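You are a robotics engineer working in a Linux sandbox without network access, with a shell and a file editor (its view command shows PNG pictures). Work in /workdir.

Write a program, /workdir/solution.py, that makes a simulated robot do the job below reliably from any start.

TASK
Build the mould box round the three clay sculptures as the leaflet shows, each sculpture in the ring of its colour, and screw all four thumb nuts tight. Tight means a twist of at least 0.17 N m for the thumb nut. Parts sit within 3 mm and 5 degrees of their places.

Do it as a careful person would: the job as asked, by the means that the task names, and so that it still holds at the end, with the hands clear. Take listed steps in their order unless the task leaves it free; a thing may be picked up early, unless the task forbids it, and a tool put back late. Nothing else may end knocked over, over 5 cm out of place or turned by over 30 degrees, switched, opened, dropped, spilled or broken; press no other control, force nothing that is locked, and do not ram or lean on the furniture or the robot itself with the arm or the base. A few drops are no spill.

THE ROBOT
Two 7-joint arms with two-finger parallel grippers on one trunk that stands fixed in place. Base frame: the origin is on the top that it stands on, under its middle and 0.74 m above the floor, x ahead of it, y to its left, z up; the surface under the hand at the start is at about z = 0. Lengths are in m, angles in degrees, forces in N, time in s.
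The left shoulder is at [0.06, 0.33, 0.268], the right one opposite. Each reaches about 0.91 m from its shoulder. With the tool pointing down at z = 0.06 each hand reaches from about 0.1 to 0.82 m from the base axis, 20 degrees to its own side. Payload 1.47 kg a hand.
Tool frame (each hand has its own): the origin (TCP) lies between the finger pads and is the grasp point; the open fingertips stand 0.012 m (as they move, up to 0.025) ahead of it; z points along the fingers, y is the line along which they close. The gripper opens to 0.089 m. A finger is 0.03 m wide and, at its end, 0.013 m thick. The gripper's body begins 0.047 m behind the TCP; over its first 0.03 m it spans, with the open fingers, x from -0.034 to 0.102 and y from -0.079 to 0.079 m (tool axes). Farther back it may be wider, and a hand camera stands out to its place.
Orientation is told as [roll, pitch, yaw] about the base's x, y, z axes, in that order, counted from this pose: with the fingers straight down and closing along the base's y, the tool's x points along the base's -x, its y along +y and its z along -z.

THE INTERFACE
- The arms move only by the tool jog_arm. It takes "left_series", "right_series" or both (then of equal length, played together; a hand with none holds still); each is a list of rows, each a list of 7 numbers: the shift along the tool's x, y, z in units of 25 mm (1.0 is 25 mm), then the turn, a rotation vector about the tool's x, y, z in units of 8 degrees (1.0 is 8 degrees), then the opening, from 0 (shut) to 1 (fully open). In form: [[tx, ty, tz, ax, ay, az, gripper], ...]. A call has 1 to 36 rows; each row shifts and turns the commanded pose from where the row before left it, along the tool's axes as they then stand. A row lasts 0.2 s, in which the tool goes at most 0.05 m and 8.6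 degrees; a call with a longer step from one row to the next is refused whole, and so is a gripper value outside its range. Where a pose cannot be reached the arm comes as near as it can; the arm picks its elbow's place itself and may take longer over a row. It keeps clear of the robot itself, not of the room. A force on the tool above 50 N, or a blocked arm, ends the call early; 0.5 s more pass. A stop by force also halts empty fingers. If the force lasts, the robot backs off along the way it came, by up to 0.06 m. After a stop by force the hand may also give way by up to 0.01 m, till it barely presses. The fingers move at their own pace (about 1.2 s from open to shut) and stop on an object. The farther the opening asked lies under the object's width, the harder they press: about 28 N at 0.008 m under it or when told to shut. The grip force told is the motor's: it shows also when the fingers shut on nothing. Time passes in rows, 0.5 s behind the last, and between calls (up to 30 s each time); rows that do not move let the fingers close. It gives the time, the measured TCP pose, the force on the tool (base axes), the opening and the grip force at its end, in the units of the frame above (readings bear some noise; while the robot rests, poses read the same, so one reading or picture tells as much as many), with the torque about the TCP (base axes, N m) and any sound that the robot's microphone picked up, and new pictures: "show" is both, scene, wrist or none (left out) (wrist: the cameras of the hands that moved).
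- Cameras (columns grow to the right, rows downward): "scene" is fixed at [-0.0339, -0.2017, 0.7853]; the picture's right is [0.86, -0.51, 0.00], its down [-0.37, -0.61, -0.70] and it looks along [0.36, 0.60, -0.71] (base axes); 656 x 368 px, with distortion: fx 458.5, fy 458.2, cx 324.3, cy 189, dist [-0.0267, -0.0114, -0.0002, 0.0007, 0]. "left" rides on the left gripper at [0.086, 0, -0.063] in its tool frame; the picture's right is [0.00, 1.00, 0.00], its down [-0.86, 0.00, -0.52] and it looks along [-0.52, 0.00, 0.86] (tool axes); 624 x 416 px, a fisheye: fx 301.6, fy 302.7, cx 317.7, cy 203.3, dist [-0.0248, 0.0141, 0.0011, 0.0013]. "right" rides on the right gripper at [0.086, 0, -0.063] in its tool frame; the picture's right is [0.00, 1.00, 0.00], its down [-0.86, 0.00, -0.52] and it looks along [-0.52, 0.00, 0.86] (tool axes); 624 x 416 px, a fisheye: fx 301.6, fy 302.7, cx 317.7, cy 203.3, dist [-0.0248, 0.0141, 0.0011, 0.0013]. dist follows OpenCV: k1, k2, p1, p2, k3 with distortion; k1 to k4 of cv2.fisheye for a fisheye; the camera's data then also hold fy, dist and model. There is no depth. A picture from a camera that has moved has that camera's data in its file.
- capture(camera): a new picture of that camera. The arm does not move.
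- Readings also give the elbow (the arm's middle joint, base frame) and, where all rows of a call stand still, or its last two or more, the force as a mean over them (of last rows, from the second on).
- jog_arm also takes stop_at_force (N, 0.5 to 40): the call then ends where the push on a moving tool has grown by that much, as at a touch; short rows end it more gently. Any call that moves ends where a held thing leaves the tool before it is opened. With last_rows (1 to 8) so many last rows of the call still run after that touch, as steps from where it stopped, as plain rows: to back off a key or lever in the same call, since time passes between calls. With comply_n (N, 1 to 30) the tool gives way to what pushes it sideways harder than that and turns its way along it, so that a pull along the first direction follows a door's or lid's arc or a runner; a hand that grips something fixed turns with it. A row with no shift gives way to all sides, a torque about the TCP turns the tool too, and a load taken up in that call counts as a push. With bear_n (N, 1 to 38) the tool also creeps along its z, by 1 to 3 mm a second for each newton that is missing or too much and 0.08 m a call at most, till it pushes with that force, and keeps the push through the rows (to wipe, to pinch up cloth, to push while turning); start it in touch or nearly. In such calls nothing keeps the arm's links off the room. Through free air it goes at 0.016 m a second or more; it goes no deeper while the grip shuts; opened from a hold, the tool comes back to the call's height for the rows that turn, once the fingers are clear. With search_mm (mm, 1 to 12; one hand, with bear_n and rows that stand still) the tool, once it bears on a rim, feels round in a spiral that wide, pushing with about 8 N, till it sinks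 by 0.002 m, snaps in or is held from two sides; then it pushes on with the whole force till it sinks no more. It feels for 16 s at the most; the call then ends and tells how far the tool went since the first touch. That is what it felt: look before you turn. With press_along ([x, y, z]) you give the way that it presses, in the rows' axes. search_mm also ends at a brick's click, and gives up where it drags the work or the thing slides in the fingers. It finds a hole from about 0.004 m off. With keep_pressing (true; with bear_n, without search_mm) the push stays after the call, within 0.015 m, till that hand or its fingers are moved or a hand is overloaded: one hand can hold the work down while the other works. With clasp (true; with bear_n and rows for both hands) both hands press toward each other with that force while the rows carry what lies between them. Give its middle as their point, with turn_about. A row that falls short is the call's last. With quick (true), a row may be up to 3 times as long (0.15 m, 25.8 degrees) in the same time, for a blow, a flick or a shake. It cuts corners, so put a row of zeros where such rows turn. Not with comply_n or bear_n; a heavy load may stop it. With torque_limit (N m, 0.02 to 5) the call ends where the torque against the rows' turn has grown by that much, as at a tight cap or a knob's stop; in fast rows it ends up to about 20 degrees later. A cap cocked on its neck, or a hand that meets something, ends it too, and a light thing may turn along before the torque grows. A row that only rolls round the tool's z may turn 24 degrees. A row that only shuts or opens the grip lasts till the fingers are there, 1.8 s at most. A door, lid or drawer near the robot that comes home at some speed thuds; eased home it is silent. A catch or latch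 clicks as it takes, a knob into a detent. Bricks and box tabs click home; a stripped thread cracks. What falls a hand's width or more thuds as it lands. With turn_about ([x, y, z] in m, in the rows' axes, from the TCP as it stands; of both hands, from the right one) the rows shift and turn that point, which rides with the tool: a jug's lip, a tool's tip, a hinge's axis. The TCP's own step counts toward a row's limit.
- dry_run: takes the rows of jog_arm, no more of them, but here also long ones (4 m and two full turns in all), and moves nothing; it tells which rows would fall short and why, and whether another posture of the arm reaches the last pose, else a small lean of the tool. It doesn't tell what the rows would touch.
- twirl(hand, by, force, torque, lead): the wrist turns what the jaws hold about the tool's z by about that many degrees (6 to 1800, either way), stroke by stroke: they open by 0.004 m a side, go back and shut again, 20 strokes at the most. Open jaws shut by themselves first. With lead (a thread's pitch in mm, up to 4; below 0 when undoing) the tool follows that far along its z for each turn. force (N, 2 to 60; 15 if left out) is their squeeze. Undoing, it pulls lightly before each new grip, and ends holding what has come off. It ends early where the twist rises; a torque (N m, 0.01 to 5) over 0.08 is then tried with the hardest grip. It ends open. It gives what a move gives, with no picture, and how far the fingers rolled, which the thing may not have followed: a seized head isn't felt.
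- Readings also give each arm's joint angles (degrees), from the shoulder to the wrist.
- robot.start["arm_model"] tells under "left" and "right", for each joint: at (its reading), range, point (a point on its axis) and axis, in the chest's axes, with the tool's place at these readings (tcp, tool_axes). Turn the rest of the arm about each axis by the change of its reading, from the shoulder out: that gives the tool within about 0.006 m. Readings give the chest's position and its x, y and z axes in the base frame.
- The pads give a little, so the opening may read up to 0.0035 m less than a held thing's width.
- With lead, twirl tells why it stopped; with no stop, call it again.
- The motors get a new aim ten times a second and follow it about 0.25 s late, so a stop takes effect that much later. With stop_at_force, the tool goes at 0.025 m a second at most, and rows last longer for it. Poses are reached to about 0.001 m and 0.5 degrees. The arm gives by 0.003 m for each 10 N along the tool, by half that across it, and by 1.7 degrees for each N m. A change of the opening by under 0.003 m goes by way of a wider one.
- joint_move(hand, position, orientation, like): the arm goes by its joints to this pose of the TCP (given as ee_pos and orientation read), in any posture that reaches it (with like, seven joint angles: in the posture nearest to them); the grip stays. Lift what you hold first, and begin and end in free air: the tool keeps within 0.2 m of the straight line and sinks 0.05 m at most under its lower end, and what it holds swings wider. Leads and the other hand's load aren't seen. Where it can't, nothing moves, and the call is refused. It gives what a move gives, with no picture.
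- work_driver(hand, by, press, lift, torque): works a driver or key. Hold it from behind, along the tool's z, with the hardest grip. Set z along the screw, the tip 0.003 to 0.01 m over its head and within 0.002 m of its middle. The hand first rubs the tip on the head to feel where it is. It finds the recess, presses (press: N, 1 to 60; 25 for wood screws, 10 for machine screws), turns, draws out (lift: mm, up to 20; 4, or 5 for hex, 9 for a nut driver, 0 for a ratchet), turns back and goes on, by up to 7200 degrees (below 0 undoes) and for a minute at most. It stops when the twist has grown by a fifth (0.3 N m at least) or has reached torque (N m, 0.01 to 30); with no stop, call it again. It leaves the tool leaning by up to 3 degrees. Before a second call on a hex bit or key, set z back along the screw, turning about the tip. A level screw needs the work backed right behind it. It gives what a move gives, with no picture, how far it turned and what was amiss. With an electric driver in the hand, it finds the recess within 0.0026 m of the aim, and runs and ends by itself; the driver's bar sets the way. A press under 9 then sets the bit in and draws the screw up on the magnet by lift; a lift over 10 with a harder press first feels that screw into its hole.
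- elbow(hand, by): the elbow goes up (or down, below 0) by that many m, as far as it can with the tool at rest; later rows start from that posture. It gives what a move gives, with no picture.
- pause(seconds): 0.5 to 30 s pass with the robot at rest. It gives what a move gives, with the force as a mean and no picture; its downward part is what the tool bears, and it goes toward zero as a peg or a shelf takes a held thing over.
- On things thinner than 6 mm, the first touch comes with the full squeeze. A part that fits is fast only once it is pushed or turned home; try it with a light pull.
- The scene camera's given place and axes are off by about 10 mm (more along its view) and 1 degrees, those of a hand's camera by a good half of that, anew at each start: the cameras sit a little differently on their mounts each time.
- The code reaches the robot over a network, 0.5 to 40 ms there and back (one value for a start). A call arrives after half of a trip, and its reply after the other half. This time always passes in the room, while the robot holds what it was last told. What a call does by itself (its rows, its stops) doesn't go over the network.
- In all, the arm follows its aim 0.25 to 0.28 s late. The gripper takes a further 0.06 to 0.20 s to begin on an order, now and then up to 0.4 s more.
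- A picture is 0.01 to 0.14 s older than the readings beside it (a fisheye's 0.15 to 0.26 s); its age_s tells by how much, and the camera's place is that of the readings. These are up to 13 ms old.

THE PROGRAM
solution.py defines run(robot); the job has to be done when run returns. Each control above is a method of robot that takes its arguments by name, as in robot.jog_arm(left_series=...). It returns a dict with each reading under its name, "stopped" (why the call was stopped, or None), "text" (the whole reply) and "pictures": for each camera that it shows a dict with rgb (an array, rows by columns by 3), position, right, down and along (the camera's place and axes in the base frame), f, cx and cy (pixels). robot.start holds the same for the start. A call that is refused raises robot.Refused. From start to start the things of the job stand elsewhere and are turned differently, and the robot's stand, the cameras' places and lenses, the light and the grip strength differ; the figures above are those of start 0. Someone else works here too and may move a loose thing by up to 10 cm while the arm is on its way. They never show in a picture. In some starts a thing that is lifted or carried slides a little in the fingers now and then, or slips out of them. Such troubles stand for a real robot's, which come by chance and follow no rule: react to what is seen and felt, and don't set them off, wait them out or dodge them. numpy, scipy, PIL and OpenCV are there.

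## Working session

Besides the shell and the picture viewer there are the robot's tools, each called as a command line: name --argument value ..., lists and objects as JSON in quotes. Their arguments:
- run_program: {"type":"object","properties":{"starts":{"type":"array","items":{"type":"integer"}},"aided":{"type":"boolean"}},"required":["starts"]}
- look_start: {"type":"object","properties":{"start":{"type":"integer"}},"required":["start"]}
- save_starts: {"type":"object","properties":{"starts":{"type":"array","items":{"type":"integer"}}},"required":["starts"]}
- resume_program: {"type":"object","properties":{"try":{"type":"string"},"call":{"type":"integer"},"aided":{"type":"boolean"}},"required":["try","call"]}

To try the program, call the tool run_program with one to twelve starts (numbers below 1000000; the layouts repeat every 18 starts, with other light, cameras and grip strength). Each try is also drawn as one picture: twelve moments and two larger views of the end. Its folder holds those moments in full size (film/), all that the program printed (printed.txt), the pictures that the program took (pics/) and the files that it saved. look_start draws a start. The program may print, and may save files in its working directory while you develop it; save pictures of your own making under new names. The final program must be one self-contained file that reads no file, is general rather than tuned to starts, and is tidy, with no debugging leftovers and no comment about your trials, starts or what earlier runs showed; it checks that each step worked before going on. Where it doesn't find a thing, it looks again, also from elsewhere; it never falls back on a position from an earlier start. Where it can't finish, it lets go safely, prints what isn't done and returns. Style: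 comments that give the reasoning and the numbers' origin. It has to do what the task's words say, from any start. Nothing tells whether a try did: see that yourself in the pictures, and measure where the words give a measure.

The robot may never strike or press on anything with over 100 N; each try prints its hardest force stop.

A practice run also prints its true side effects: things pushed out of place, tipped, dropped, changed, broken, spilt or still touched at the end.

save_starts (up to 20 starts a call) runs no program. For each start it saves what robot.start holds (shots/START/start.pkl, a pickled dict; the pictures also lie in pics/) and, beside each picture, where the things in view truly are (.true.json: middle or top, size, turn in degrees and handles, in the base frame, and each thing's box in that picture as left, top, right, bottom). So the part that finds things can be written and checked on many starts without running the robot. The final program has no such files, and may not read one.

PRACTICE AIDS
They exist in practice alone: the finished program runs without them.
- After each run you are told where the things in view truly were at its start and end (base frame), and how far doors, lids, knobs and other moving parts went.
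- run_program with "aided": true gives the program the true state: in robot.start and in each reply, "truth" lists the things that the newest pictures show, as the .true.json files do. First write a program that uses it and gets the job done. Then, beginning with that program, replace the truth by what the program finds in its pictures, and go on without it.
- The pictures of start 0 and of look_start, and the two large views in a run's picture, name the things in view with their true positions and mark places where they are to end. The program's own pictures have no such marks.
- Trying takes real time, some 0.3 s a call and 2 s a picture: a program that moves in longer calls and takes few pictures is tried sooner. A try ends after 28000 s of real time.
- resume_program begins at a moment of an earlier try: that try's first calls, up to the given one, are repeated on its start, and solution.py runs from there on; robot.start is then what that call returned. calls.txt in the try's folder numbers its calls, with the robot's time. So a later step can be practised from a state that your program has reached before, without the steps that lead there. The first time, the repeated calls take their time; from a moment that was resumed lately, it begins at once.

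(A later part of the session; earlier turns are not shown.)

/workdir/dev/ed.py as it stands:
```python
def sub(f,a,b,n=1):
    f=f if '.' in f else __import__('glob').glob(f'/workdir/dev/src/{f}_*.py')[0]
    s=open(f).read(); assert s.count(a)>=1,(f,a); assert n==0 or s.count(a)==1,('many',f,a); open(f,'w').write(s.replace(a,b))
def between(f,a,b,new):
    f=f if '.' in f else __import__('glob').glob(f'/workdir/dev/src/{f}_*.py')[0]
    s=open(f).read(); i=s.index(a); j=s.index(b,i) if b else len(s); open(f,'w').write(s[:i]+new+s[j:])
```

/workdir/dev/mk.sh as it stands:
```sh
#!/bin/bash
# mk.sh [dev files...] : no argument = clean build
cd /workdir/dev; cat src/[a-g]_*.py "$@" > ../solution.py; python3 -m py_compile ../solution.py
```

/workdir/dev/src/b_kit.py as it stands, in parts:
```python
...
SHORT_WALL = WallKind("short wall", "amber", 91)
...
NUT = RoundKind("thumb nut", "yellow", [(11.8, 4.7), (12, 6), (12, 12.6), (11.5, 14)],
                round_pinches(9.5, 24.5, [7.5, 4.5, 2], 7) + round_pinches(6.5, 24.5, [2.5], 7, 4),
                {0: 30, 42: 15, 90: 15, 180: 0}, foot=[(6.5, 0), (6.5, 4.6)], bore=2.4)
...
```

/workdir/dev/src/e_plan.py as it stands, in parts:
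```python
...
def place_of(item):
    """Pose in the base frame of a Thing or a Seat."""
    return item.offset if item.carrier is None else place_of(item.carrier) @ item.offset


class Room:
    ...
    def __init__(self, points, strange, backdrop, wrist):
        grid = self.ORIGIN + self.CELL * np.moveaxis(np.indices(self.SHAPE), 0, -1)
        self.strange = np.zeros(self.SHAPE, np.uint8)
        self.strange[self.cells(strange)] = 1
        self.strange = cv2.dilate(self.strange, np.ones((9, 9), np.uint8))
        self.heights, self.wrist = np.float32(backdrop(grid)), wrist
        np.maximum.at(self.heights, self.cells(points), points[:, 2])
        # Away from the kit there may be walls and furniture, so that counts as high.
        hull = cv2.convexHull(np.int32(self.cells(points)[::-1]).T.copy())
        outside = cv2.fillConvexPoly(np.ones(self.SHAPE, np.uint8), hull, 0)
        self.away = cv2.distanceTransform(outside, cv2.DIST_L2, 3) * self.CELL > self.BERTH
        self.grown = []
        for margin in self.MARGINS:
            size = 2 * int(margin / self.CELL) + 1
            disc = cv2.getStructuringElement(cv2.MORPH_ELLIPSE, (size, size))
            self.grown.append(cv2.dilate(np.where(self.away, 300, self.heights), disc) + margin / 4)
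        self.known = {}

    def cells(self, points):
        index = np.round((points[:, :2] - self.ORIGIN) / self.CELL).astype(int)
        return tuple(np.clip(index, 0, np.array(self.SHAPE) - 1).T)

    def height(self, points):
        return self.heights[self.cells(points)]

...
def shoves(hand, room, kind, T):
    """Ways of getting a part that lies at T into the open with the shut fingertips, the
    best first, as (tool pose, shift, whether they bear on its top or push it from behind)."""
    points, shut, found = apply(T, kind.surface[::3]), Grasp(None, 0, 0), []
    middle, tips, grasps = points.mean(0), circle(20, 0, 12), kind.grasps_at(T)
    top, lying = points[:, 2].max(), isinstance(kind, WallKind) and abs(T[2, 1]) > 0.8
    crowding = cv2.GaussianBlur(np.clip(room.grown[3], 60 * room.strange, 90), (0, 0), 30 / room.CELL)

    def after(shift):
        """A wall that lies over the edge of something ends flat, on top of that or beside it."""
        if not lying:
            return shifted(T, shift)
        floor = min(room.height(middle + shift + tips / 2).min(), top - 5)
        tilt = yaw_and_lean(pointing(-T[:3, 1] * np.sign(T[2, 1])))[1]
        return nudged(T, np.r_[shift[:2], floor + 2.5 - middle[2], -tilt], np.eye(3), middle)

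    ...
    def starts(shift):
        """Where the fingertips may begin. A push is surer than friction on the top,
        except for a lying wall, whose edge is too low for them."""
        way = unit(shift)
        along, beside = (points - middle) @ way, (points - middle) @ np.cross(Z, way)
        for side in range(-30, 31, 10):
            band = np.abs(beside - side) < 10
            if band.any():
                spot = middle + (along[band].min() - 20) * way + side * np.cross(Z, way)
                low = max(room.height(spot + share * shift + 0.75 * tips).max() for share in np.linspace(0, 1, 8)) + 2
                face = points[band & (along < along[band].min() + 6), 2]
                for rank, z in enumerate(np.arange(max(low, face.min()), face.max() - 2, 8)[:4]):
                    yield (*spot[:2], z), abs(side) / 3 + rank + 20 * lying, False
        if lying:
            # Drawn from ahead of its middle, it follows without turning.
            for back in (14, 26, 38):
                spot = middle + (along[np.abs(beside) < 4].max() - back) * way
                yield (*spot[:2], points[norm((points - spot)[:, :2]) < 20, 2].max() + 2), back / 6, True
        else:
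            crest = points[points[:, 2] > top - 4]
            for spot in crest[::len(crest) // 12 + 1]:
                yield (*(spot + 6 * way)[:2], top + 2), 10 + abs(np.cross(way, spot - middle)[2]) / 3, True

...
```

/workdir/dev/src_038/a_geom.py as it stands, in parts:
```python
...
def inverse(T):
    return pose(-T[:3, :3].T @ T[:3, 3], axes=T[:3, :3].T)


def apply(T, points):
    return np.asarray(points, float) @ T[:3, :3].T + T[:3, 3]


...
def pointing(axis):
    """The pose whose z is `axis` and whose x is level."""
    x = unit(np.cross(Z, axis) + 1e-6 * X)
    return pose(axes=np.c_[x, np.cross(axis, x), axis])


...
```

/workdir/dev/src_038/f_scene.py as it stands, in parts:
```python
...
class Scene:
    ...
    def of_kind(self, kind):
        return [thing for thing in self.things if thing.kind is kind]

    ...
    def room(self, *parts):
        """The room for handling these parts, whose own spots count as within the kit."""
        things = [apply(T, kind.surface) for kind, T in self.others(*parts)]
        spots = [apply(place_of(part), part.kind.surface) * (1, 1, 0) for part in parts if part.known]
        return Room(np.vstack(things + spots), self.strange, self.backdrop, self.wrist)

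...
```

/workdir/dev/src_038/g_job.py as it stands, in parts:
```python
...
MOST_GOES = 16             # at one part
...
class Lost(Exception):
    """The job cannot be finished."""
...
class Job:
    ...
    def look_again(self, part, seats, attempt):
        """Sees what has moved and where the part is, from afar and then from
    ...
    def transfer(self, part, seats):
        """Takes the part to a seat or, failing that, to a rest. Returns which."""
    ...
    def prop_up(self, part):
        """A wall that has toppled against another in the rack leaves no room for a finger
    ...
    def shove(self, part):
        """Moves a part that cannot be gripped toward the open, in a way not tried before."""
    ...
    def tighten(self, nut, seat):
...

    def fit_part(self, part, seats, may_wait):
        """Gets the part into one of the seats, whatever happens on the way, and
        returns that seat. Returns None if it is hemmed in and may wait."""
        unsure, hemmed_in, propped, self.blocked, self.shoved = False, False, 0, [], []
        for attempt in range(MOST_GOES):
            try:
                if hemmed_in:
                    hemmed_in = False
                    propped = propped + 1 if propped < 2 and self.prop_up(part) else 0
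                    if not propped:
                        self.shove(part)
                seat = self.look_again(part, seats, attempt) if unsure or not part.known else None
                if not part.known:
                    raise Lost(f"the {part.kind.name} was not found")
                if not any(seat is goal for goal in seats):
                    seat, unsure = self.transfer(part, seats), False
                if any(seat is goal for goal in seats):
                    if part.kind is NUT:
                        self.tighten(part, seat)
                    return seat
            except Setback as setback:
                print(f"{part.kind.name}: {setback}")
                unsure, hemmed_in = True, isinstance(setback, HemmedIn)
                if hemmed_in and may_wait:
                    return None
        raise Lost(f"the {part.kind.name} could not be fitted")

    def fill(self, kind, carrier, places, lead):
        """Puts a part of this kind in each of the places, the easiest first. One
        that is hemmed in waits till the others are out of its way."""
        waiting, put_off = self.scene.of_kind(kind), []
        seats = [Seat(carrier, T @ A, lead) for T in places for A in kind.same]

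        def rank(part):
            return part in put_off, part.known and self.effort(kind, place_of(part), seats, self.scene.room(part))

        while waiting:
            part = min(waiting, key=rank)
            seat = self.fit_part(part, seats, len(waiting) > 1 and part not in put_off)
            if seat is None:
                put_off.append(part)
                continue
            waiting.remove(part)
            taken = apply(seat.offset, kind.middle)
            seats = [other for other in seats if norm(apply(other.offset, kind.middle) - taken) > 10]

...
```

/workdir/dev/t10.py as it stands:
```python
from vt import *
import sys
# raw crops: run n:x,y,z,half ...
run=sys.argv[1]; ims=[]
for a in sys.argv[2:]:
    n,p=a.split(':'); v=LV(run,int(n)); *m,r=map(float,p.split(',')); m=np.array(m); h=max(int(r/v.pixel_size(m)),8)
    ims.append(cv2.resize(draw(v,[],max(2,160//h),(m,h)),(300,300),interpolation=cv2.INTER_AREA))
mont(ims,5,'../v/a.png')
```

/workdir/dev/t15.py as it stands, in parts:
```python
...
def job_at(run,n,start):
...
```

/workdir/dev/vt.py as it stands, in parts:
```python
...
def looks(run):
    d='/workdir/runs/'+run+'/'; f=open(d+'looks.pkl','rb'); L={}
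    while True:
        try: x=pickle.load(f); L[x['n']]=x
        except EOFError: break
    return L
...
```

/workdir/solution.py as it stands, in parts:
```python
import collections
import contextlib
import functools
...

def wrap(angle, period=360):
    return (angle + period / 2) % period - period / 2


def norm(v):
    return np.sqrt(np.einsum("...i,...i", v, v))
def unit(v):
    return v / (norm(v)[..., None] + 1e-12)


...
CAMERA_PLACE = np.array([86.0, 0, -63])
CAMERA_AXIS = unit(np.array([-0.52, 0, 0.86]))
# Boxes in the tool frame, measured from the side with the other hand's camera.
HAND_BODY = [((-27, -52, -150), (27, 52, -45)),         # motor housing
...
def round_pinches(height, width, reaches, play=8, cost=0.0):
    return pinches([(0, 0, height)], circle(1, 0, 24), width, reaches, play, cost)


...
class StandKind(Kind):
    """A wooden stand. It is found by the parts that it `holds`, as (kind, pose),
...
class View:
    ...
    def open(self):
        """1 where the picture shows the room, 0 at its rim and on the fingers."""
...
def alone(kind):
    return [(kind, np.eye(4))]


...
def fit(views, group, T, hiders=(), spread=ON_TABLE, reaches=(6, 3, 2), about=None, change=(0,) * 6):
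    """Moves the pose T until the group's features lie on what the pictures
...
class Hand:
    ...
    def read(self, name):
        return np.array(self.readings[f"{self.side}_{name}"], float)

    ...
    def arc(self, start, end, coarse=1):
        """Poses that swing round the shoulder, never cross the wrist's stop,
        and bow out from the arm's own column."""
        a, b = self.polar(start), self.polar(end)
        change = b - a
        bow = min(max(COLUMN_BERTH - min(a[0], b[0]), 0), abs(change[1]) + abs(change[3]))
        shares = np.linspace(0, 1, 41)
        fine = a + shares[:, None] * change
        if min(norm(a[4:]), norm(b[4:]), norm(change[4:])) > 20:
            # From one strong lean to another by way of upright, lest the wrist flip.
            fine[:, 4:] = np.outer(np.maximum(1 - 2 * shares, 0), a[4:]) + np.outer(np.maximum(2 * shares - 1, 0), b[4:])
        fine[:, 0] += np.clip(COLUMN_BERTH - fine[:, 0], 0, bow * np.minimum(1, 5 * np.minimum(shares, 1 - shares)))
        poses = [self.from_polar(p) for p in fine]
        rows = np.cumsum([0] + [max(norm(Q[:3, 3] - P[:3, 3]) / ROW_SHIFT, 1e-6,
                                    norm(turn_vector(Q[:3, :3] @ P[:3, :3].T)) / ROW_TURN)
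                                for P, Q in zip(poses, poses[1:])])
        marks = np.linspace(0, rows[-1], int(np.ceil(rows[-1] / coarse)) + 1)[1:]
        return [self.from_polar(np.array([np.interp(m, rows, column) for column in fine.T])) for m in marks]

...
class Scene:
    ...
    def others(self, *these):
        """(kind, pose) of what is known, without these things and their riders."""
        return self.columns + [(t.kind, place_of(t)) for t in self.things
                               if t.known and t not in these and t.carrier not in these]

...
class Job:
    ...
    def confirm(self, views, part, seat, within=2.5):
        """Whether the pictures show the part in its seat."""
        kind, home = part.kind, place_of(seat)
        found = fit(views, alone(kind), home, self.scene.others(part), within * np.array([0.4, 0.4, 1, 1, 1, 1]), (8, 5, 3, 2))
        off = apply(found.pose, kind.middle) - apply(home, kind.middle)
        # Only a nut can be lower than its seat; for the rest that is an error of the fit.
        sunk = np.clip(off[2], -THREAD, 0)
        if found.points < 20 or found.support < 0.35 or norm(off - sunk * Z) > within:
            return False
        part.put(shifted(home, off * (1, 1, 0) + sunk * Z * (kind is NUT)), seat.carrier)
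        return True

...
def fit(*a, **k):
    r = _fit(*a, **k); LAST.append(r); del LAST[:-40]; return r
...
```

```bash
cd /workdir/dev; ./mk.sh; cat > t28.py <<'E'
from t15 import *
run='039_start90'; j=job_at(run,200,90) if 200 in looks(run) else job_at(run,min(m for m in looks(run) if m>196),90)
sc=j.scene
for i,t in enumerate(sc.of_kind(SHORT_WALL)): print(i,t.known and apply(inverse(place_of(sc.rack))@place_of(t),t.kind.middle).round(1))
part=sc.of_kind(SHORT_WALL)[0]; T=place_of(part); room=sc.room(part)
print(T.round(2)); print(len(shoves(j.hand,room,part.kind,T)))
P=apply(T,part.kind.surface[::3]); print(P[:,2].min(),P[:,2].max(),np.unique(room.height(P).round(),return_counts=True))
E
python3 t28.py; python3 t10.py 039_start90 196:148,690,22,150 193:148,690,22,150 190:148,690,22,150 2>&1 | tail -1; grep -n "capture" ../runs/039_start90/log.txt | sed -n 36,48p
```

```text
0 [ -1.1 -23.6  23.2]
1 [ 91.8 163.2  54. ]
[[ -0.48  -0.     0.88 112.9 ]
 [ -0.88  -0.    -0.48 709.92]
 [  0.    -1.    -0.    23.3 ]
 [  0.     0.     0.     1.  ]]
0
20.538111741364624 25.88966001118405 (array([ 0., 20., 85.], dtype=float32), array([311, 642,   2]))
245:  #184 capture
258:  #187 capture
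260:  #190 capture
262:  #193 capture
264:  #196 capture
281:  #199 capture
283:  #202 capture
285:  #205 capture
299:  #208 capture
301:  #211 capture
303:  #214 capture
305:  #217 capture
321:  #220 capture
```

```bash
cd /workdir/dev; cat > e7.py <<'E'
from ed import *
sub('e','''        np.maximum.at(self.heights, self.cells(points), points[:, 2])
''','''        np.maximum.at(self.heights, self.cells(points), points[:, 2])
        self.heights = cv2.morphologyEx(self.heights, cv2.MORPH_CLOSE, np.ones((3, 3), np.uint8))
''')
sub('e','''        """Where the fingertips may begin. A push is surer than friction on the top,
        except for a lying wall, whose edge is too low for them."""''','''        """Where the fingertips may begin. A push is surer than friction on the top,
        except against a flat wall's edge, which is too low for them."""''')
sub('e','abs(side) / 3 + rank + 20 * lying, False','abs(side) / 3 + rank + 20 * (face.max() < low + 5), False')
sub('e','''        if lying:
            # Drawn from ahead of its middle, it follows without turning.
            for back in (14, 26, 38):''','''        if lying:
            # Drawn from ahead of its middle, it follows without turning; downhill the fingertips only slide.
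            for back in (14, 26, 38) if way @ face_up < 0.1 else ():''')
sub('e','''    top, lying = points[:, 2].max(), isinstance(kind, WallKind) and abs(T[2, 1]) > 0.8
''','''    top, face_up = points[:, 2].max(), T[:3, 1] * np.sign(T[2, 1])
    lying = isinstance(kind, WallKind) and face_up[2] > 0.8
''')
sub('e','pointing(-T[:3, 1] * np.sign(T[2, 1]))','pointing(-face_up)')
between('g','    def fit_part(','    def fill(','''    def fit_part(self, part, seats, may_wait):
        """Gets the part into one of the seats, whatever happens on the way, and
        returns that seat. Returns None if it is hemmed in and may wait."""
        unsure, hemmed_in, propped, self.blocked, self.shoved = False, False, 0, [], []
        for attempt in range(MOST_GOES):
            try:
                if hemmed_in:
                    hemmed_in = False
                    propped = propped + 1 if propped < 2 and self.prop_up(part) else 0
                    if not propped:
                        if may_wait:
                            return None
                        self.shove(part)
                seat = self.look_again(part, seats, attempt) if unsure or not part.known else None
                if not part.known:
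                    raise Lost(f"the {part.kind.name} was not found")
                if not any(seat is goal for goal in seats):
                    seat, unsure = self.transfer(part, seats), False
                if any(seat is goal for goal in seats):
                    if part.kind is NUT:
                        self.tighten(part, seat)
                    return seat
            except Setback as setback:
                print(f"{part.kind.name}: {setback}")
                unsure, hemmed_in = True, isinstance(setback, HemmedIn)
        raise Lost(f"the {part.kind.name} could not be fitted")

''')
E
python3 e7.py; ./mk.sh; python3 t28.py | tail -2; python3 t27.py | cut -c1-220
```

```text
51
20.538111741364624 25.88966001118405 (array([20., 85.], dtype=float32), array([953,   2]))
('037_start72', 60) in rack frame [  -1. -101.   15.] 71 no way was found to grip the short wall 0.4
    41 3 [([1.0, -42.0, 48.0], [-1.0, -50.0], False), ([-1.0, -42.0, 48.0], [0.0, -50.0], False), ([-55.0, -43.0, 49.0], [52.0, -54.0], False)]
('037_start72', 91) in rack frame [  33. -121.    2.] 91 no way was found to grip the short wall 0.2
    52 2 [([32.0, -147.0, 31.0], [-1.0, -30.0], True), ([31.0, -147.0, 31.0], [-2.0, -30.0], True), ([25.0, -147.0, 31.0], [-9.0, -29.0], True)]
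('037_start72', 322) in rack frame [ -1. 104.  14.] 72 no way was found to grip the long wall 0.3
    20 1 [([-1.0, 79.0, 55.0], [-1.0, -50.0], True), ([-1.0, 79.0, 55.0], [-0.0, -50.0], True), ([6.0, 78.0, 55.0], [12.0, -49.0], True)]
('037_start72', 385) in rack frame [ -3. 118.   3.] 90 no way was found to grip the long wall 0.1
    13 1 [([-7.0, 133.0, 31.0], [-7.0, 29.0], True), ([-13.0, 136.0, 31.0], [-14.0, 26.0], True), ([-61.0, 119.0, 31.0], [-30.0, 1.0], True)]
('037_start72', 476) in rack frame [-44. 121.   2.] 90 no way was found to grip the long wall 0.1
    10 1 [([-101.0, 121.0, 31.0], [-30.0, -0.0], True), ([-89.0, 123.0, 31.0], [-30.0, 1.0], True), ([-10.0, 120.0, 31.0], [30.0, -1.0], True)]
('037_start75', 57) in rack frame [  0. -96.  16.] 68 no way was found to grip the short wall 0.5
    47 3 [([7.0, -37.0, 51.0], [-8.0, -75.0], False), ([0.0, -38.0, 51.0], [-0.0, -75.0], False), ([7.0, -37.0, 51.0], [-5.0, -50.0], False)]
('037_start75', 143) in rack frame [  12. -118.    2.] 90 no way was found to grip the short wall 0.1
    51 2 [([1.0, -145.0, 31.0], [-18.0, -47.0], True), ([9.0, -144.0, 31.0], [-5.0, -50.0], True), ([36.0, -149.0, 31.0], [31.0, -39.0], True)]
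('037_start75', 473) in rack frame [ 0. 93. 15.] 69 no way was found to grip the long wall 0.4
    21 1 [([4.0, 67.0, 58.0], [5.0, -30.0], True), ([0.0, 68.0, 58.0], [-0.0, -30.0], True), ([-2.0, 68.0, 58.0], [-3.0, -30.0], True)]
('037_start75', 592) in rack frame [-29. 113.   2.] 90 no way was found to grip the long wall 0.1
    26 1 [([-53.0, 143.0, 31.0], [-31.0, 39.0], True), ([-66.0, 127.0, 31.0], [-28.0, 11.0], True), ([-63.0, 117.0, 31.0], [-30.0, 3.0], True)]
('037_start75', 759) in rack frame [  1. -93.  15.] 71 no way was found to grip the short wall 0.5
    44 2 [([8.0, -34.0, 49.0], [-8.0, -75.0], False), ([-8.0, -34.0, 49.0], [11.0, -74.0], False), ([1.0, -35.0, 49.0], [0.0, -75.0], False)]
('037_start75', 1025) in rack frame [  1. 111.  13.] 73 no way was found to grip the long wall 0.4
    26 1 [([13.0, 83.0, 53.0], [19.0, -46.0], True), ([5.0, 85.0, 53.0], [7.0, -50.0], True), ([1.0, 86.0, 53.0], [-1.0, -50.0], True)]
```

```bash
cd /workdir/dev; python3 - <<'E'
import ast,re,collections
s=open('/workdir/solution.py').read(); t=ast.parse(s)
names=collections.Counter(re.findall(r'[A-Za-z_]\w*',s))
for n in ast.walk(t):
    if isinstance(n,(ast.FunctionDef,ast.ClassDef)) and names[n.name]<2: print('unused def',n.name)
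    if isinstance(n,ast.Name) and isinstance(n.ctx,ast.Store) and names[n.id]<2: print('unused',n.id,n.lineno)
    if isinstance(n,ast.Attribute) and isinstance(n.ctx,ast.Store) and names[n.attr]<2: print('unused attr',n.attr)
for f in ast.walk(t):
    if isinstance(f,ast.FunctionDef):
        st={n.id for n in ast.walk(f) if isinstance(n,ast.Name) and isinstance(n.ctx,ast.Store)}|{a.arg for a in f.args.args}
        ld={n.id for n in ast.walk(f) if isinstance(n,ast.Name) and isinstance(n.ctx,ast.Load)}
        u=st-ld-{'_','self'}
        if u: print(f.name,u)
for i,l in enumerate(s.split('\n'),1):
    if len(l)>120: print(i,len(l),l.strip()[:100])
E
(time timeout 500 python3 t16.py all) 2>&1 | tail -25
```

```text
unused def wrap
unused def run
unused CAMERA_AXIS 155
grasps_at {'T'}
rough_grasps_at {'T'}
500 123 round_pinches(33, 51, [13, 8]), {0: 24, 80: 20, 180: 0}, foot=[(20, 0), (20.5, 8), (19, 20), (16, 31
508 125 round_pinches(29, 16, [8, 4, 1]), {90: 30, 180: 0}, coloured=(0, 37), foot=[(2, 0), (2.9, 1.2), (2.9
510 122 TRAY = StandKind("tray", [((-100, -90, 0), (100, 90, 8)), ((-50, -80, 8), (-20, -50, 30)), ((32, -78
1132 121 fine[:, 4:] = np.outer(np.maximum(1 - 2 * shares, 0), a[4:]) + np.outer(np.maximum(2 * shares - 1, 0
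1820 127 found = fit(views, alone(kind), home, self.scene.others(part), within * np.array([0.4, 0.4, 1, 1, 1,
    pumpkin 17 goal 22>22
    cottage 13 goal 15>15
    thumb nut 10 goal 0>0
layout 13
    acorn 9 goal 0>0
    corner post 11 goal 15>15
    short wall 13 goal 22>22
    short wall 20 restH t0 30>30
layout 14
    acorn 10 goal 0>0
    cottage 11 goal 15>15
layout 15
    acorn 10 goal 0>0
    pumpkin 12 goal 15>15
layout 16
    acorn 9 goal 0>0
    pumpkin 9 goal 7>7
    cottage 12 goal 22>22
layout 17
    acorn 14 goal 15>15
    pumpkin 21 goal 22>22

real	3m17.920s
user	3m16.762s
sys	0m1.224s
```

```bash
cd /workdir/dev; cat > e7.py <<'E'
from ed import *
sub('a','''def wrap(angle, period=360):
    return (angle + period / 2) % period - period / 2


''','')
sub('a','CAMERA_AXIS = unit(np.array([-0.52, 0, 0.86]))\n','')
sub('a','import collections\n','''"""Builds the mould box round the three clay sculptures, in the leaflet's order.

The left hand's camera is calibrated on the base, and each part is found by fitting
its known shape to the pictures. For each part a grasp is planned over a height map
of the table; the part is looked at again in the fingers, lowered by touch, and seen
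to sit before the next is begun. Whatever has moved or fallen is looked for anew,
and is gripped afresh, shoved into the open or righted by the right hand as needed.

Lengths are in mm, angles in degrees and forces in N. Poses are 4 x 4 matrices in
the base frame unless said otherwise. Costs only rank the choices: one is about as
bad as six degrees of leaning the hand.
"""

import collections
''')
sub('b','''round_pinches(33, 51, [13, 8]), {0: 24, 80: 20, 180: 0}, foot=''','''round_pinches(33, 51, [13, 8]), {0: 24, 80: 20, 180: 0},
                    foot=''')
sub('b','''round_pinches(29, 16, [8, 4, 1]), {90: 30, 180: 0}, coloured=(0, 37), foot=''','''round_pinches(29, 16, [8, 4, 1]), {90: 30, 180: 0}, coloured=(0, 37),
                foot=''')
sub('b','''TRAY = StandKind("tray", [((-100, -90, 0), (100, 90, 8)), ((-50''','''TRAY = StandKind("tray",
                 [((-100, -90, 0), (100, 90, 8)), ((-50''')
sub('d','''            fine[:, 4:] = np.outer(np.maximum(1 - 2 * shares, 0), a[4:]) + np.outer(np.maximum(2 * shares - 1, 0), b[4:])
''','''            fine[:, 4:] = np.abs(1 - 2 * shares[:, None]) * np.where(shares[:, None] < 0.5, a[4:], b[4:])
''')
sub('g','''        found = fit(views, alone(kind), home, self.scene.others(part), within * np.array([0.4, 0.4, 1, 1, 1, 1]), (8, 5, 3, 2))
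''','''        spread = within * np.array([0.4, 0.4, 1, 1, 1, 1])
        found = fit(views, alone(kind), home, self.scene.others(part), spread, (8, 5, 3, 2))
''')
E
python3 e7.py; ./mk.sh; grep -n "wrap(" *.py | head -3; grep -nE "trial|start [0-9]|run [0-9]|debug|spy|truth" ../solution.py | head; cp ../solution.py /workdir/dev/sol_040.py
```

```text
e3.py:55:            log('INHAND', name, d, x['tilt'], wrap(x['yaw'] - yaw_of(exp)), 'SLID' if norm(d) > 2.5 else '')
e3.py:75:        if x: log('RESULT', name, apply(inverse(B[0]), np.array([*x['centre'][:2], x['foot_top_z'][0]]) * 1000) - goal[:3, 3] if on_base else x['centre'], x['tilt'], wrap(x['yaw'] - yaw_of(B[0] @ goal)))
e4.py:41:            S = min((S @ pose(yaw=a) @ inverse(held) for a in range(0, 360, 5)), key=lambda A: abs(wrap(yaw_and_lean(A)[0] + 90)))
625:            trial = tint[::len(tint) // 200 + 1]
626:            white = trial[(norm(trial[:, None] - tint) < 0.025).sum(1).argmax()]
901:        """A trial in this attitude, and the same set down on the floor."""
905:    def likeliest(trials, count, spread):
906:        trials = sorted(trials, key=lambda T: -outline_score(near[:3], kind, T))[:count]
907:        fits = [fit(near[:4], alone(kind), T, known, spread, (12, 8, 5, 3)) for T in trials]
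910:    trials = []
913:        trials += [T, resting] if abs(resting[2, 3] - T[2, 3]) < 20 else [T]
916:            for f in likeliest(trials, 16, ANYHOW)[:3] for A in turns]
Traceback (most recent call last):
  File "/workdir/dev/e7.py", line 7, in <module>
    sub('a','CAMERA_AXIS = unit(np.array([-0.52, 0, 0.86]))\n','')
    ~~~^^^^^^^^^^^^^^^^^^^^^^^^^^^^^^^^^^^^^^^^^^^^^^^^^^^^^^^^^^^
  File "/workdir/dev/ed.py", line 3, in sub
    s=open(f).read(); assert s.count(a)>=1,(f,a); assert n==0 or s.count(a)==1,('many',f,a); open(f,'w').write(s.replace(a,b))
                             ^^^^^^^^^^^^^
AssertionError: ('/workdir/dev/src/a_geom.py', 'CAMERA_AXIS = unit(np.array([-0.52, 0, 0.86]))\n')
```

```bash
cd /workdir/dev; python3 - <<'E'
s=open('e7.py').read()
i=s.index("sub('a','''def wrap"); j=s.index("sub('a','CAMERA_AXIS")
s=s[:i]+s[j:].replace("sub('a','CAMERA_AXIS","sub('b','CAMERA_AXIS")
s=s.replace("sub('a','import collections\\n'","sub('a','import collections\\n'")
open('e7.py','w').write(s)
E
python3 e7.py; ./mk.sh; head -16 ../solution.py; awk 'length>120' ../solution.py; cp ../solution.py sol_040.py; python3 t27.py | head -2 | cut -c1-150
```

```text
"""Builds the mould box round the three clay sculptures, in the leaflet's order.

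The left hand's camera is calibrated on the base, and each part is found by fitting
its known shape to the pictures. For each part a grasp is planned over a height map
of the table; the part is looked at again in the fingers, lowered by touch, and seen
to sit before the next is begun. Whatever has moved or fallen is looked for anew,
and is gripped afresh, shoved into the open or righted by the right hand as needed.

Lengths are in mm, angles in degrees and forces in N. Poses are 4 x 4 matrices in
the base frame unless said otherwise. Costs only rank the choices: one is about as
bad as six degrees of leaning the hand.
"""

import collections
import contextlib
import functools
('037_start72', 60) in rack frame [  -1. -101.   15.] 71 no way was found to grip the short wall 0.4
    41 3 [([1.0, -42.0, 48.0], [-1.0, -50.0], False), ([-1.0, -42.0, 48.0], [0.0, -50.0], False), ([-55.0, -43.0, 49.0], [52.0, -54.0], False)]
```

run_program --starts '[100,101,102,103,104,105]'

```text
start 100: the program ran to its end; ended at 1242 s after 746 calls; force stops 0; side effects: none; picture: runs/040_start100/film.png
truly, at the start (base frame, m): mould box base middle [0.311, 0.421, 0.057], turned -84.0 degrees; clay cottage middle [0.212, 0.282, 0.028], turned -105.0 degrees; clay pumpkin middle [0.166, 0.191, 0.017], turned -99.0 degrees; clay acorn middle [0.115, 0.127, 0.019], turned -93.0 degrees; corner post middle [0.413, 0.268, 0.048], turned -90.0 degrees; corner post middle [0.413, 0.216, 0.048], turned -90.0 degrees; corner post middle [0.413, 0.164, 0.048], turned -90.0 degrees; corner post middle [0.413, 0.112, 0.048], turned -90.0 degrees; short wall middle [0.109, 0.715, 0.045], turned -110.0 degrees; short wall middle [0.148, 0.701, 0.045], turned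 -110.0 degrees; long wall middle [0.188, 0.687, 0.045], turned -110.0 degrees; long wall middle [0.227, 0.672, 0.045], turned -110.0 degrees; clamp frame middle [0.405, 0.654, 0.018], turned -76.0 degrees; pouring funnel middle [0.283, 0.225, 0.039], turned -90.0 degrees; depth pin middle [0.283, 0.145, 0.031], turned -90.0 degrees; thumb nut middle [0.35, 0.274, 0.015], turned -90.0 degrees
truly, at the end (base frame, m): mould box base middle [0.308, 0.419, 0.057], turned -85.0 degrees; clay cottage middle [0.307, 0.457, 0.042], turned -148.0 degrees; clay pumpkin middle [0.289, 0.402, 0.031], turned -52.0 degrees; corner post middle [0.353, 0.501, 0.054], turned -175.0 degrees; corner post middle [0.25, 0.493, 0.054], turned -91.0 degrees; corner post middle [0.262, 0.338, 0.054], turned 10.0 degrees; corner post middle [0.365, 0.346, 0.054], turned 95.0 degrees; short wall middle [0.302, 0.496, 0.054], turned -175.0 degrees; short wall middle [0.314, 0.343, 0.054], turned -176.0 degrees; long wall middle [0.36, 0.423, 0.054], turned -85.0 degrees; long wall middle [0.255, 0.415, 0.054], turned -85.0 degrees; clamp frame middle [0.308, 0.419, 0.098], turned -85.0 degrees; pouring funnel middle [0.287, 0.365, 0.109], turned -56.0 degrees; depth pin middle [0.33, 0.473, 0.101], turned -25.0 degrees; thumb nut middle [0.249, 0.493, 0.109], turned 4.0 degrees; thumb nut middle [0.262, 0.337, 0.109], turned -94.0 degrees
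cottage: the grip on the cottage is 0 mm wide
The mould box is built.

start 101: the program ran to its end; ended at 1524 s after 885 calls; force stops 0; side effects: none; picture: runs/040_start101/film.png
truly, at the start (base frame, m): mould box base middle [0.309, 0.441, 0.057], turned -95.0 degrees; clay cottage middle [0.167, 0.288, 0.028], turned -88.0 degrees; clay pumpkin middle [0.188, 0.182, 0.017], turned -92.0 degrees; clay acorn middle [0.218, 0.131, 0.019], turned -105.0 degrees; corner post middle [0.414, 0.292, 0.048], turned -91.0 degrees; corner post middle [0.413, 0.24, 0.048], turned -91.0 degrees; corner post middle [0.412, 0.188, 0.048], turned -91.0 degrees; corner post middle [0.411, 0.136, 0.048], turned -91.0 degrees; short wall middle [0.108, 0.658, 0.045], turned -59.0 degrees; short wall middle [0.144, 0.679, 0.045], turned -59.0 degrees; long wall middle [0.18, 0.701, 0.045], turned -59.0 degrees; long wall middle [0.216, 0.723, 0.045], turned -59.0 degrees; clamp frame middle [0.442, 0.679, 0.018], turned -88.0 degrees; pouring funnel middle [0.284, 0.251, 0.039], turned -91.0 degrees; depth pin middle [0.282, 0.171, 0.031], turned -91.0 degrees; thumb nut middle [0.352, 0.299, 0.015], turned -91.0 degrees
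truly, at the end (base frame, m): mould box base middle [0.308, 0.441, 0.057], turned -95.0 degrees; clay cottage middle [0.313, 0.478, 0.042], turned -140.0 degrees; clay pumpkin middle [0.287, 0.427, 0.031], turned 21.0 degrees; clay acorn middle [0.326, 0.397, 0.033], turned -109.0 degrees; corner post middle [0.263, 0.523, 0.054], turned -93.0 degrees; corner post middle [0.367, 0.514, 0.054], turned 175.0 degrees; corner post middle [0.249, 0.368, 0.054], turned -6.0 degrees; corner post middle [0.353, 0.358, 0.054], turned 84.0 degrees; short wall middle [0.315, 0.518, 0.054], turned -5.0 degrees; short wall middle [0.301, 0.363, 0.054], turned 175.0 degrees; long wall middle [0.256, 0.446, 0.054], turned -95.0 degrees; long wall middle [0.36, 0.435, 0.054], turned -95.0 degrees; clamp frame middle [0.308, 0.441, 0.098], turned -95.0 degrees; pouring funnel middle [0.278, 0.393, 0.109], turned -65.0 degrees; depth pin middle [0.339, 0.49, 0.101], turned -35.0 degrees; thumb nut middle [0.263, 0.523, 0.109], turned 14.0 degrees
short wall: stopped in row 8 (left hand): the held thing left the tool; the commanded pose is now the measured one
short wall: no way was found to grip the short wall
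short wall: no way was found to grip the short wall
short wall: no way was found to grip the short wall
thumb nut: stopped in row 8 (left hand): the held thing left the tool; the commanded pose is now the measured one
The mould box is built.

start 102: the program ran to its end; ended at 1236 s after 760 calls; force stops 0; side effects: none; picture: runs/040_start102/film.png
truly, at the start (base frame, m): mould box base middle [0.326, 0.427, 0.057], turned -97.0 degrees; clay cottage middle [0.187, 0.294, 0.028], turned -79.0 degrees; clay pumpkin middle [0.097, 0.211, 0.017], turned -91.0 degrees; clay acorn middle [0.203, 0.096, 0.019], turned -104.0 degrees; corner post middle [0.428, 0.269, 0.048], turned -90.0 degrees; corner post middle [0.427, 0.217, 0.048], turned -90.0 degrees; corner post middle [0.427, 0.165, 0.048], turned -90.0 degrees; corner post middle [0.427, 0.113, 0.048], turned -90.0 degrees; short wall middle [0.113, 0.639, 0.045], turned -66.0 degrees; short wall middle [0.151, 0.656, 0.045], turned -66.0 degrees; long wall middle [0.189, 0.673, 0.045], turned -66.0 degrees; long wall middle [0.227, 0.691, 0.045], turned -66.0 degrees; clamp frame middle [0.386, 0.735, 0.018], turned -82.0 degrees; pouring funnel middle [0.297, 0.227, 0.039], turned -90.0 degrees; depth pin middle [0.297, 0.147, 0.031], turned -90.0 degrees; thumb nut middle [0.365, 0.276, 0.015], turned -90.0 degrees
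truly, at the end (base frame, m): mould box base middle [0.326, 0.427, 0.057], turned -98.0 degrees; clay cottage middle [0.333, 0.464, 0.042], turned -122.0 degrees; clay pumpkin middle [0.304, 0.414, 0.031], turned -94.0 degrees; clay acorn middle [0.342, 0.383, 0.033], turned -78.0 degrees; corner post middle [0.285, 0.511, 0.054], turned -97.0 degrees; corner post middle [0.388, 0.497, 0.054], turned 171.0 degrees; corner post middle [0.264, 0.357, 0.054], turned -11.0 degrees; corner post middle [0.366, 0.343, 0.054], turned 83.0 degrees; short wall middle [0.315, 0.35, 0.054], turned 172.0 degrees; short wall middle [0.337, 0.504, 0.054], turned 172.0 degrees; long wall middle [0.275, 0.434, 0.054], turned -98.0 degrees; long wall middle [0.377, 0.419, 0.054], turned -98.0 degrees; clamp frame middle [0.326, 0.426, 0.098], turned -98.0 degrees; pouring funnel middle [0.293, 0.378, 0.109], turned -67.0 degrees; depth pin middle [0.359, 0.474, 0.101], turned -38.0 degrees; thumb nut middle [0.285, 0.511, 0.109], turned 25.0 degrees
The mould box is built.

start 103: the program ran to its end; ended at 1369 s after 836 calls; force stops 0; side effects: none; picture: runs/040_start103/film.png
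truly, at the start (base frame, m): mould box base middle [0.329, 0.046, 0.057], turned -94.0 degrees; clay cottage middle [0.12, -0.134, 0.028], turned -90.0 degrees; clay pumpkin middle [0.199, -0.084, 0.017], turned -116.0 degrees; clay acorn middle [0.206, -0.156, 0.019], turned -83.0 degrees; corner post middle [0.451, -0.131, 0.048], turned -97.0 degrees; corner post middle [0.444, -0.183, 0.048], turned -97.0 degrees; corner post middle [0.438, -0.234, 0.048], turned -97.0 degrees; corner post middle [0.431, -0.286, 0.048], turned -97.0 degrees; short wall middle [0.177, 0.3, 0.045], turned -89.0 degrees; short wall middle [0.219, 0.3, 0.045], turned -89.0 degrees; long wall middle [0.261, 0.301, 0.045], turned -89.0 degrees; long wall middle [0.303, 0.301, 0.045], turned -89.0 degrees; clamp frame middle [0.434, 0.298, 0.018], turned -92.0 degrees; pouring funnel middle [0.316, -0.157, 0.039], turned -97.0 degrees; depth pin middle [0.306, -0.237, 0.031], turned -97.0 degrees; thumb nut middle [0.389, -0.117, 0.015], turned -97.0 degrees
truly, at the end (base frame, m): mould box base middle [0.329, 0.046, 0.057], turned -95.0 degrees; clay cottage middle [0.334, 0.084, 0.042], turned 179.0 degrees; clay pumpkin middle [0.308, 0.032, 0.031], turned -121.0 degrees; clay acorn middle [0.347, 0.002, 0.033], turned -12.0 degrees; corner post middle [0.271, -0.027, 0.054], turned -3.0 degrees; corner post middle [0.283, 0.128, 0.054], turned -93.0 degrees; corner post middle [0.387, 0.12, 0.054], turned 172.0 degrees; corner post middle [0.374, -0.035, 0.054], turned 87.0 degrees; short wall middle [0.335, 0.124, 0.054], turned -4.0 degrees; short wall middle [0.322, -0.031, 0.054], turned -5.0 degrees; long wall middle [0.38, 0.042, 0.054], turned -95.0 degrees; long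 wall middle [0.277, 0.05, 0.054], turned -95.0 degrees; clamp frame middle [0.329, 0.046, 0.098], turned -95.0 degrees; pouring funnel middle [0.298, -0.004, 0.109], turned -68.0 degrees; depth pin middle [0.359, 0.095, 0.101], turned -6.0 degrees; thumb nut middle [0.387, 0.12, 0.109], turned -80.0 degrees
corner post: stopped in row 3 (left hand): the held thing left the tool; the commanded pose is now the measured one
short wall: the held thing left the tool
short wall: no way was found to grip the short wall
The mould box is built.

start 104: the program ran to its end; ended at 1825 s after 1075 calls; force stops 0; side effects: none; picture: runs/040_start104/film.png
truly, at the start (base frame, m): mould box base middle [0.342, 0.442, 0.057], turned -98.0 degrees; clay cottage middle [0.199, 0.304, 0.028], turned -74.0 degrees; clay pumpkin middle [0.155, 0.16, 0.017], turned -105.0 degrees; clay acorn middle [0.157, 0.083, 0.019], turned -61.0 degrees; corner post middle [0.424, 0.272, 0.048], turned -89.0 degrees; corner post middle [0.425, 0.22, 0.048], turned -89.0 degrees; corner post middle [0.425, 0.168, 0.048], turned -89.0 degrees; corner post middle [0.426, 0.116, 0.048], turned -89.0 degrees; short wall middle [0.178, 0.724, 0.045], turned -95.0 degrees; short wall middle [0.22, 0.721, 0.045], turned -95.0 degrees; long wall middle [0.262, 0.717, 0.045], turned -95.0 degrees; long wall middle [0.304, 0.714, 0.045], turned -95.0 degrees; clamp frame middle [0.465, 0.673, 0.018], turned -94.0 degrees; pouring funnel middle [0.295, 0.228, 0.039], turned -89.0 degrees; depth pin middle [0.296, 0.148, 0.031], turned -89.0 degrees; thumb nut middle [0.361, 0.278, 0.015], turned -89.0 degrees
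truly, at the end (base frame, m): mould box base middle [0.341, 0.441, 0.057], turned -100.0 degrees; clay cottage middle [0.35, 0.478, 0.042], turned -127.0 degrees; clay pumpkin middle [0.319, 0.429, 0.031], turned -84.0 degrees; corner post middle [0.303, 0.527, 0.054], turned -101.0 degrees; corner post middle [0.406, 0.509, 0.054], turned 170.0 degrees; corner post middle [0.38, 0.356, 0.054], turned 80.0 degrees; corner post middle [0.277, 0.373, 0.054], turned -7.0 degrees; short wall middle [0.328, 0.365, 0.054], turned 170.0 degrees; short wall middle [0.355, 0.518, 0.054], turned 171.0 degrees; long wall middle [0.29, 0.45, 0.054], turned -100.0 degrees; long wall middle [0.393, 0.433, 0.054], turned -100.0 degrees; clamp frame middle [0.342, 0.442, 0.098], turned -100.0 degrees; pouring funnel middle [0.307, 0.395, 0.109], turned -56.0 degrees; depth pin middle [0.376, 0.489, 0.101], turned -39.0 degrees; thumb nut middle [0.303, 0.527, 0.109], turned -25.0 degrees; thumb nut middle [0.277, 0.373, 0.109], turned -79.0 degrees
acorn: stopped in row 7 (left hand): the held thing left the tool; the commanded pose is now the measured one
acorn: the acorn has swung in the fingers
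acorn: the acorn has swung in the fingers
cottage: the grip on the cottage is 0 mm wide
clamp frame: stopped in row 8 (left hand): the held thing left the tool; the commanded pose is now the measured one
The mould box is built.

start 105: the program ran to its end; ended at 1193 s after 708 calls; force stops 0; side effects: none; picture: runs/040_start105/film.png
truly, at the start (base frame, m): mould box base middle [0.306, 0.436, 0.057], turned -76.0 degrees; clay cottage middle [0.205, 0.253, 0.028], turned -59.0 degrees; clay pumpkin middle [0.135, 0.173, 0.017], turned -81.0 degrees; clay acorn middle [0.143, 0.097, 0.019], turned -87.0 degrees; corner post middle [0.427, 0.277, 0.048], turned -85.0 degrees; corner post middle [0.432, 0.225, 0.048], turned -85.0 degrees; corner post middle [0.436, 0.173, 0.048], turned -85.0 degrees; corner post middle [0.44, 0.121, 0.048], turned -85.0 degrees; short wall middle [0.19, 0.687, 0.045], turned -98.0 degrees; short wall middle [0.232, 0.682, 0.045], turned -98.0 degrees; long wall middle [0.274, 0.676, 0.045], turned -98.0 degrees; long wall middle [0.315, 0.671, 0.045], turned -98.0 degrees; clamp frame middle [0.492, 0.667, 0.018], turned -91.0 degrees; pouring funnel middle [0.301, 0.223, 0.039], turned -85.0 degrees; depth pin middle [0.308, 0.143, 0.031], turned -85.0 degrees; thumb nut middle [0.364, 0.277, 0.015], turned -85.0 degrees
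truly, at the end (base frame, m): mould box base middle [0.306, 0.436, 0.057], turned -76.0 degrees; clay cottage middle [0.299, 0.473, 0.042], turned -153.0 degrees; clay pumpkin middle [0.291, 0.416, 0.031], turned -10.0 degrees; corner post middle [0.237, 0.499, 0.054], turned -72.0 degrees; corner post middle [0.337, 0.524, 0.054], turned -169.0 degrees; corner post middle [0.375, 0.373, 0.054], turned 106.0 degrees; corner post middle [0.275, 0.348, 0.054], turned 9.0 degrees; short wall middle [0.326, 0.36, 0.054], turned -166.0 degrees; short wall middle [0.287, 0.512, 0.054], turned -166.0 degrees; long wall middle [0.257, 0.423, 0.054], turned -76.0 degrees; long wall middle [0.356, 0.448, 0.054], turned -76.0 degrees; clamp frame middle [0.306, 0.437, 0.098], turned -76.0 degrees; pouring funnel middle [0.294, 0.38, 0.109], turned -47.0 degrees; depth pin middle [0.319, 0.493, 0.101], turned -1.0 degrees; thumb nut middle [0.338, 0.524, 0.109], turned 3.0 degrees; thumb nut middle [0.376, 0.373, 0.109], turned -99.0 degrees
The mould box is built.
```

```bash
cd /workdir/runs; ls 040_start100 040_start100/film; head -5 040_start100/calls.txt | cut -c1-250; grep -n "twirl" 040_start100/calls.txt | cut -c1-400
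```

```text
040_start100:
calls.txt
film
film.png
pics
printed.txt
solution.py

040_start100/film:
00_0s.png
01_42s.png
02_95s.png
03_145s.png
04_204s.png
05_288s.png
06_454s.png
07_622s.png
08_771s.png
09_903s.png
10_1114s.png
11_1242s.png
1 4.0 s jog_arm
2 4.0 s dry_run
3 8.5 s jog_arm
4 8.5 s capture
5 8.6 s dry_run
453:453 749.6 s twirl
538:538 892.5 s twirl
611:611 1028.1 s twirl
685:685 1168.5 s twirl
```

View /workdir/runs/040_start104/film.png

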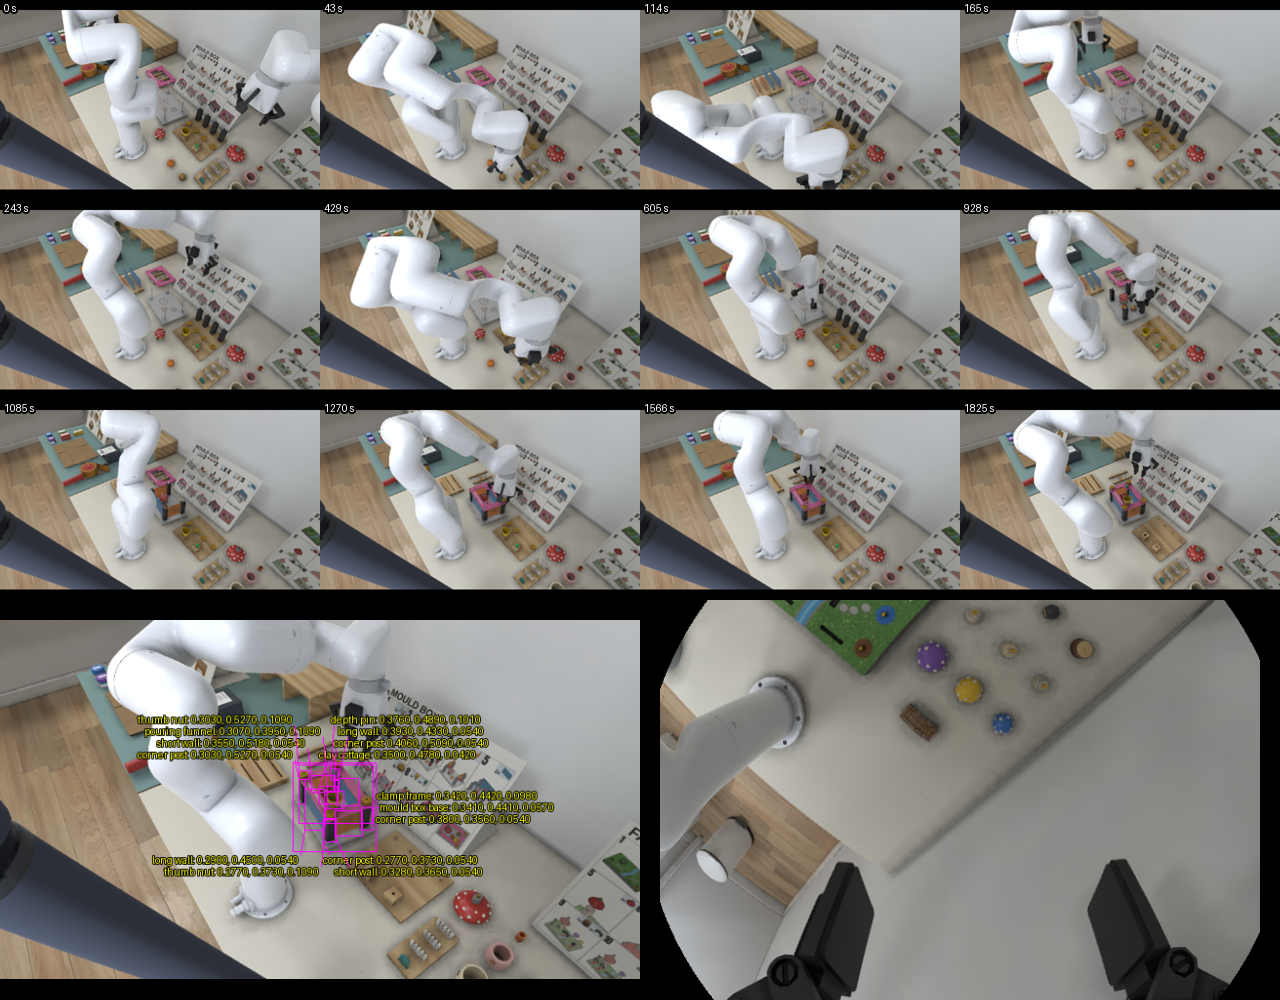

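```bash
cd /workdir/dev; ls ../runs/040_start100/pics | tail -4; cat ../runs/040_start100/pics/$(ls ../runs/040_start100/pics | grep json | tail -1) | head -c 700; cat > fin.py <<'E'
import sys,glob,json,cv2,numpy as np
# last two hand pictures of each try
ims=[]
for r in sys.argv[1:]:
    fs=sorted(glob.glob(f'/workdir/runs/{r}/pics/*left.png'),key=lambda f:int(f.split('/')[-1].split('_')[0]))
    col=[]
    for f in fs[-2:]:
        im=cv2.imread(f); h=cv2.cvtColor(im,cv2.COLOR_BGR2HSV); m=((h[...,0]>155)&(h[...,0]<172)&(h[...,1]>70)).astype(np.uint8)
        n,l,st,c=cv2.connectedComponentsWithStats(cv2.dilate(m,np.ones((9,9),np.uint8))); i=1+st[1:,4].argmax(); x,y=st[i,0]+st[i,2]//2,st[i,1]+st[i,3]//2
        p=cv2.copyMakeBorder(im,160,160,160,160,0)[y:y+320,x:x+320].copy(); cv2.putText(p,r.split('start')[1],(4,18),0,.6,(0,255,0),2); col.append(p)
    ims.append(np.vstack(col))
cv2.imwrite('/workdir/v/a.png',np.hstack(ims))
E
python3 fin.py 040_start{100,101,102,103,104,105}
```

```text
801_left.json
801_left.png
804_left.json
804_left.png
{"position": [0.4413, 0.465, 0.2413], "right": [0.5721, -0.8202, 0.0019], "down": [-0.7043, -0.4901, 0.5136], "along": [-0.4203, -0.2952, -0.858], "f": 301.6, "cx": 317.7, "cy": 203.3, "fy": 302.7, "dist": [-0.0248, 0.0141, 0.0011, 0.0013], "model": "fisheye", "age_s": 0.201}
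```

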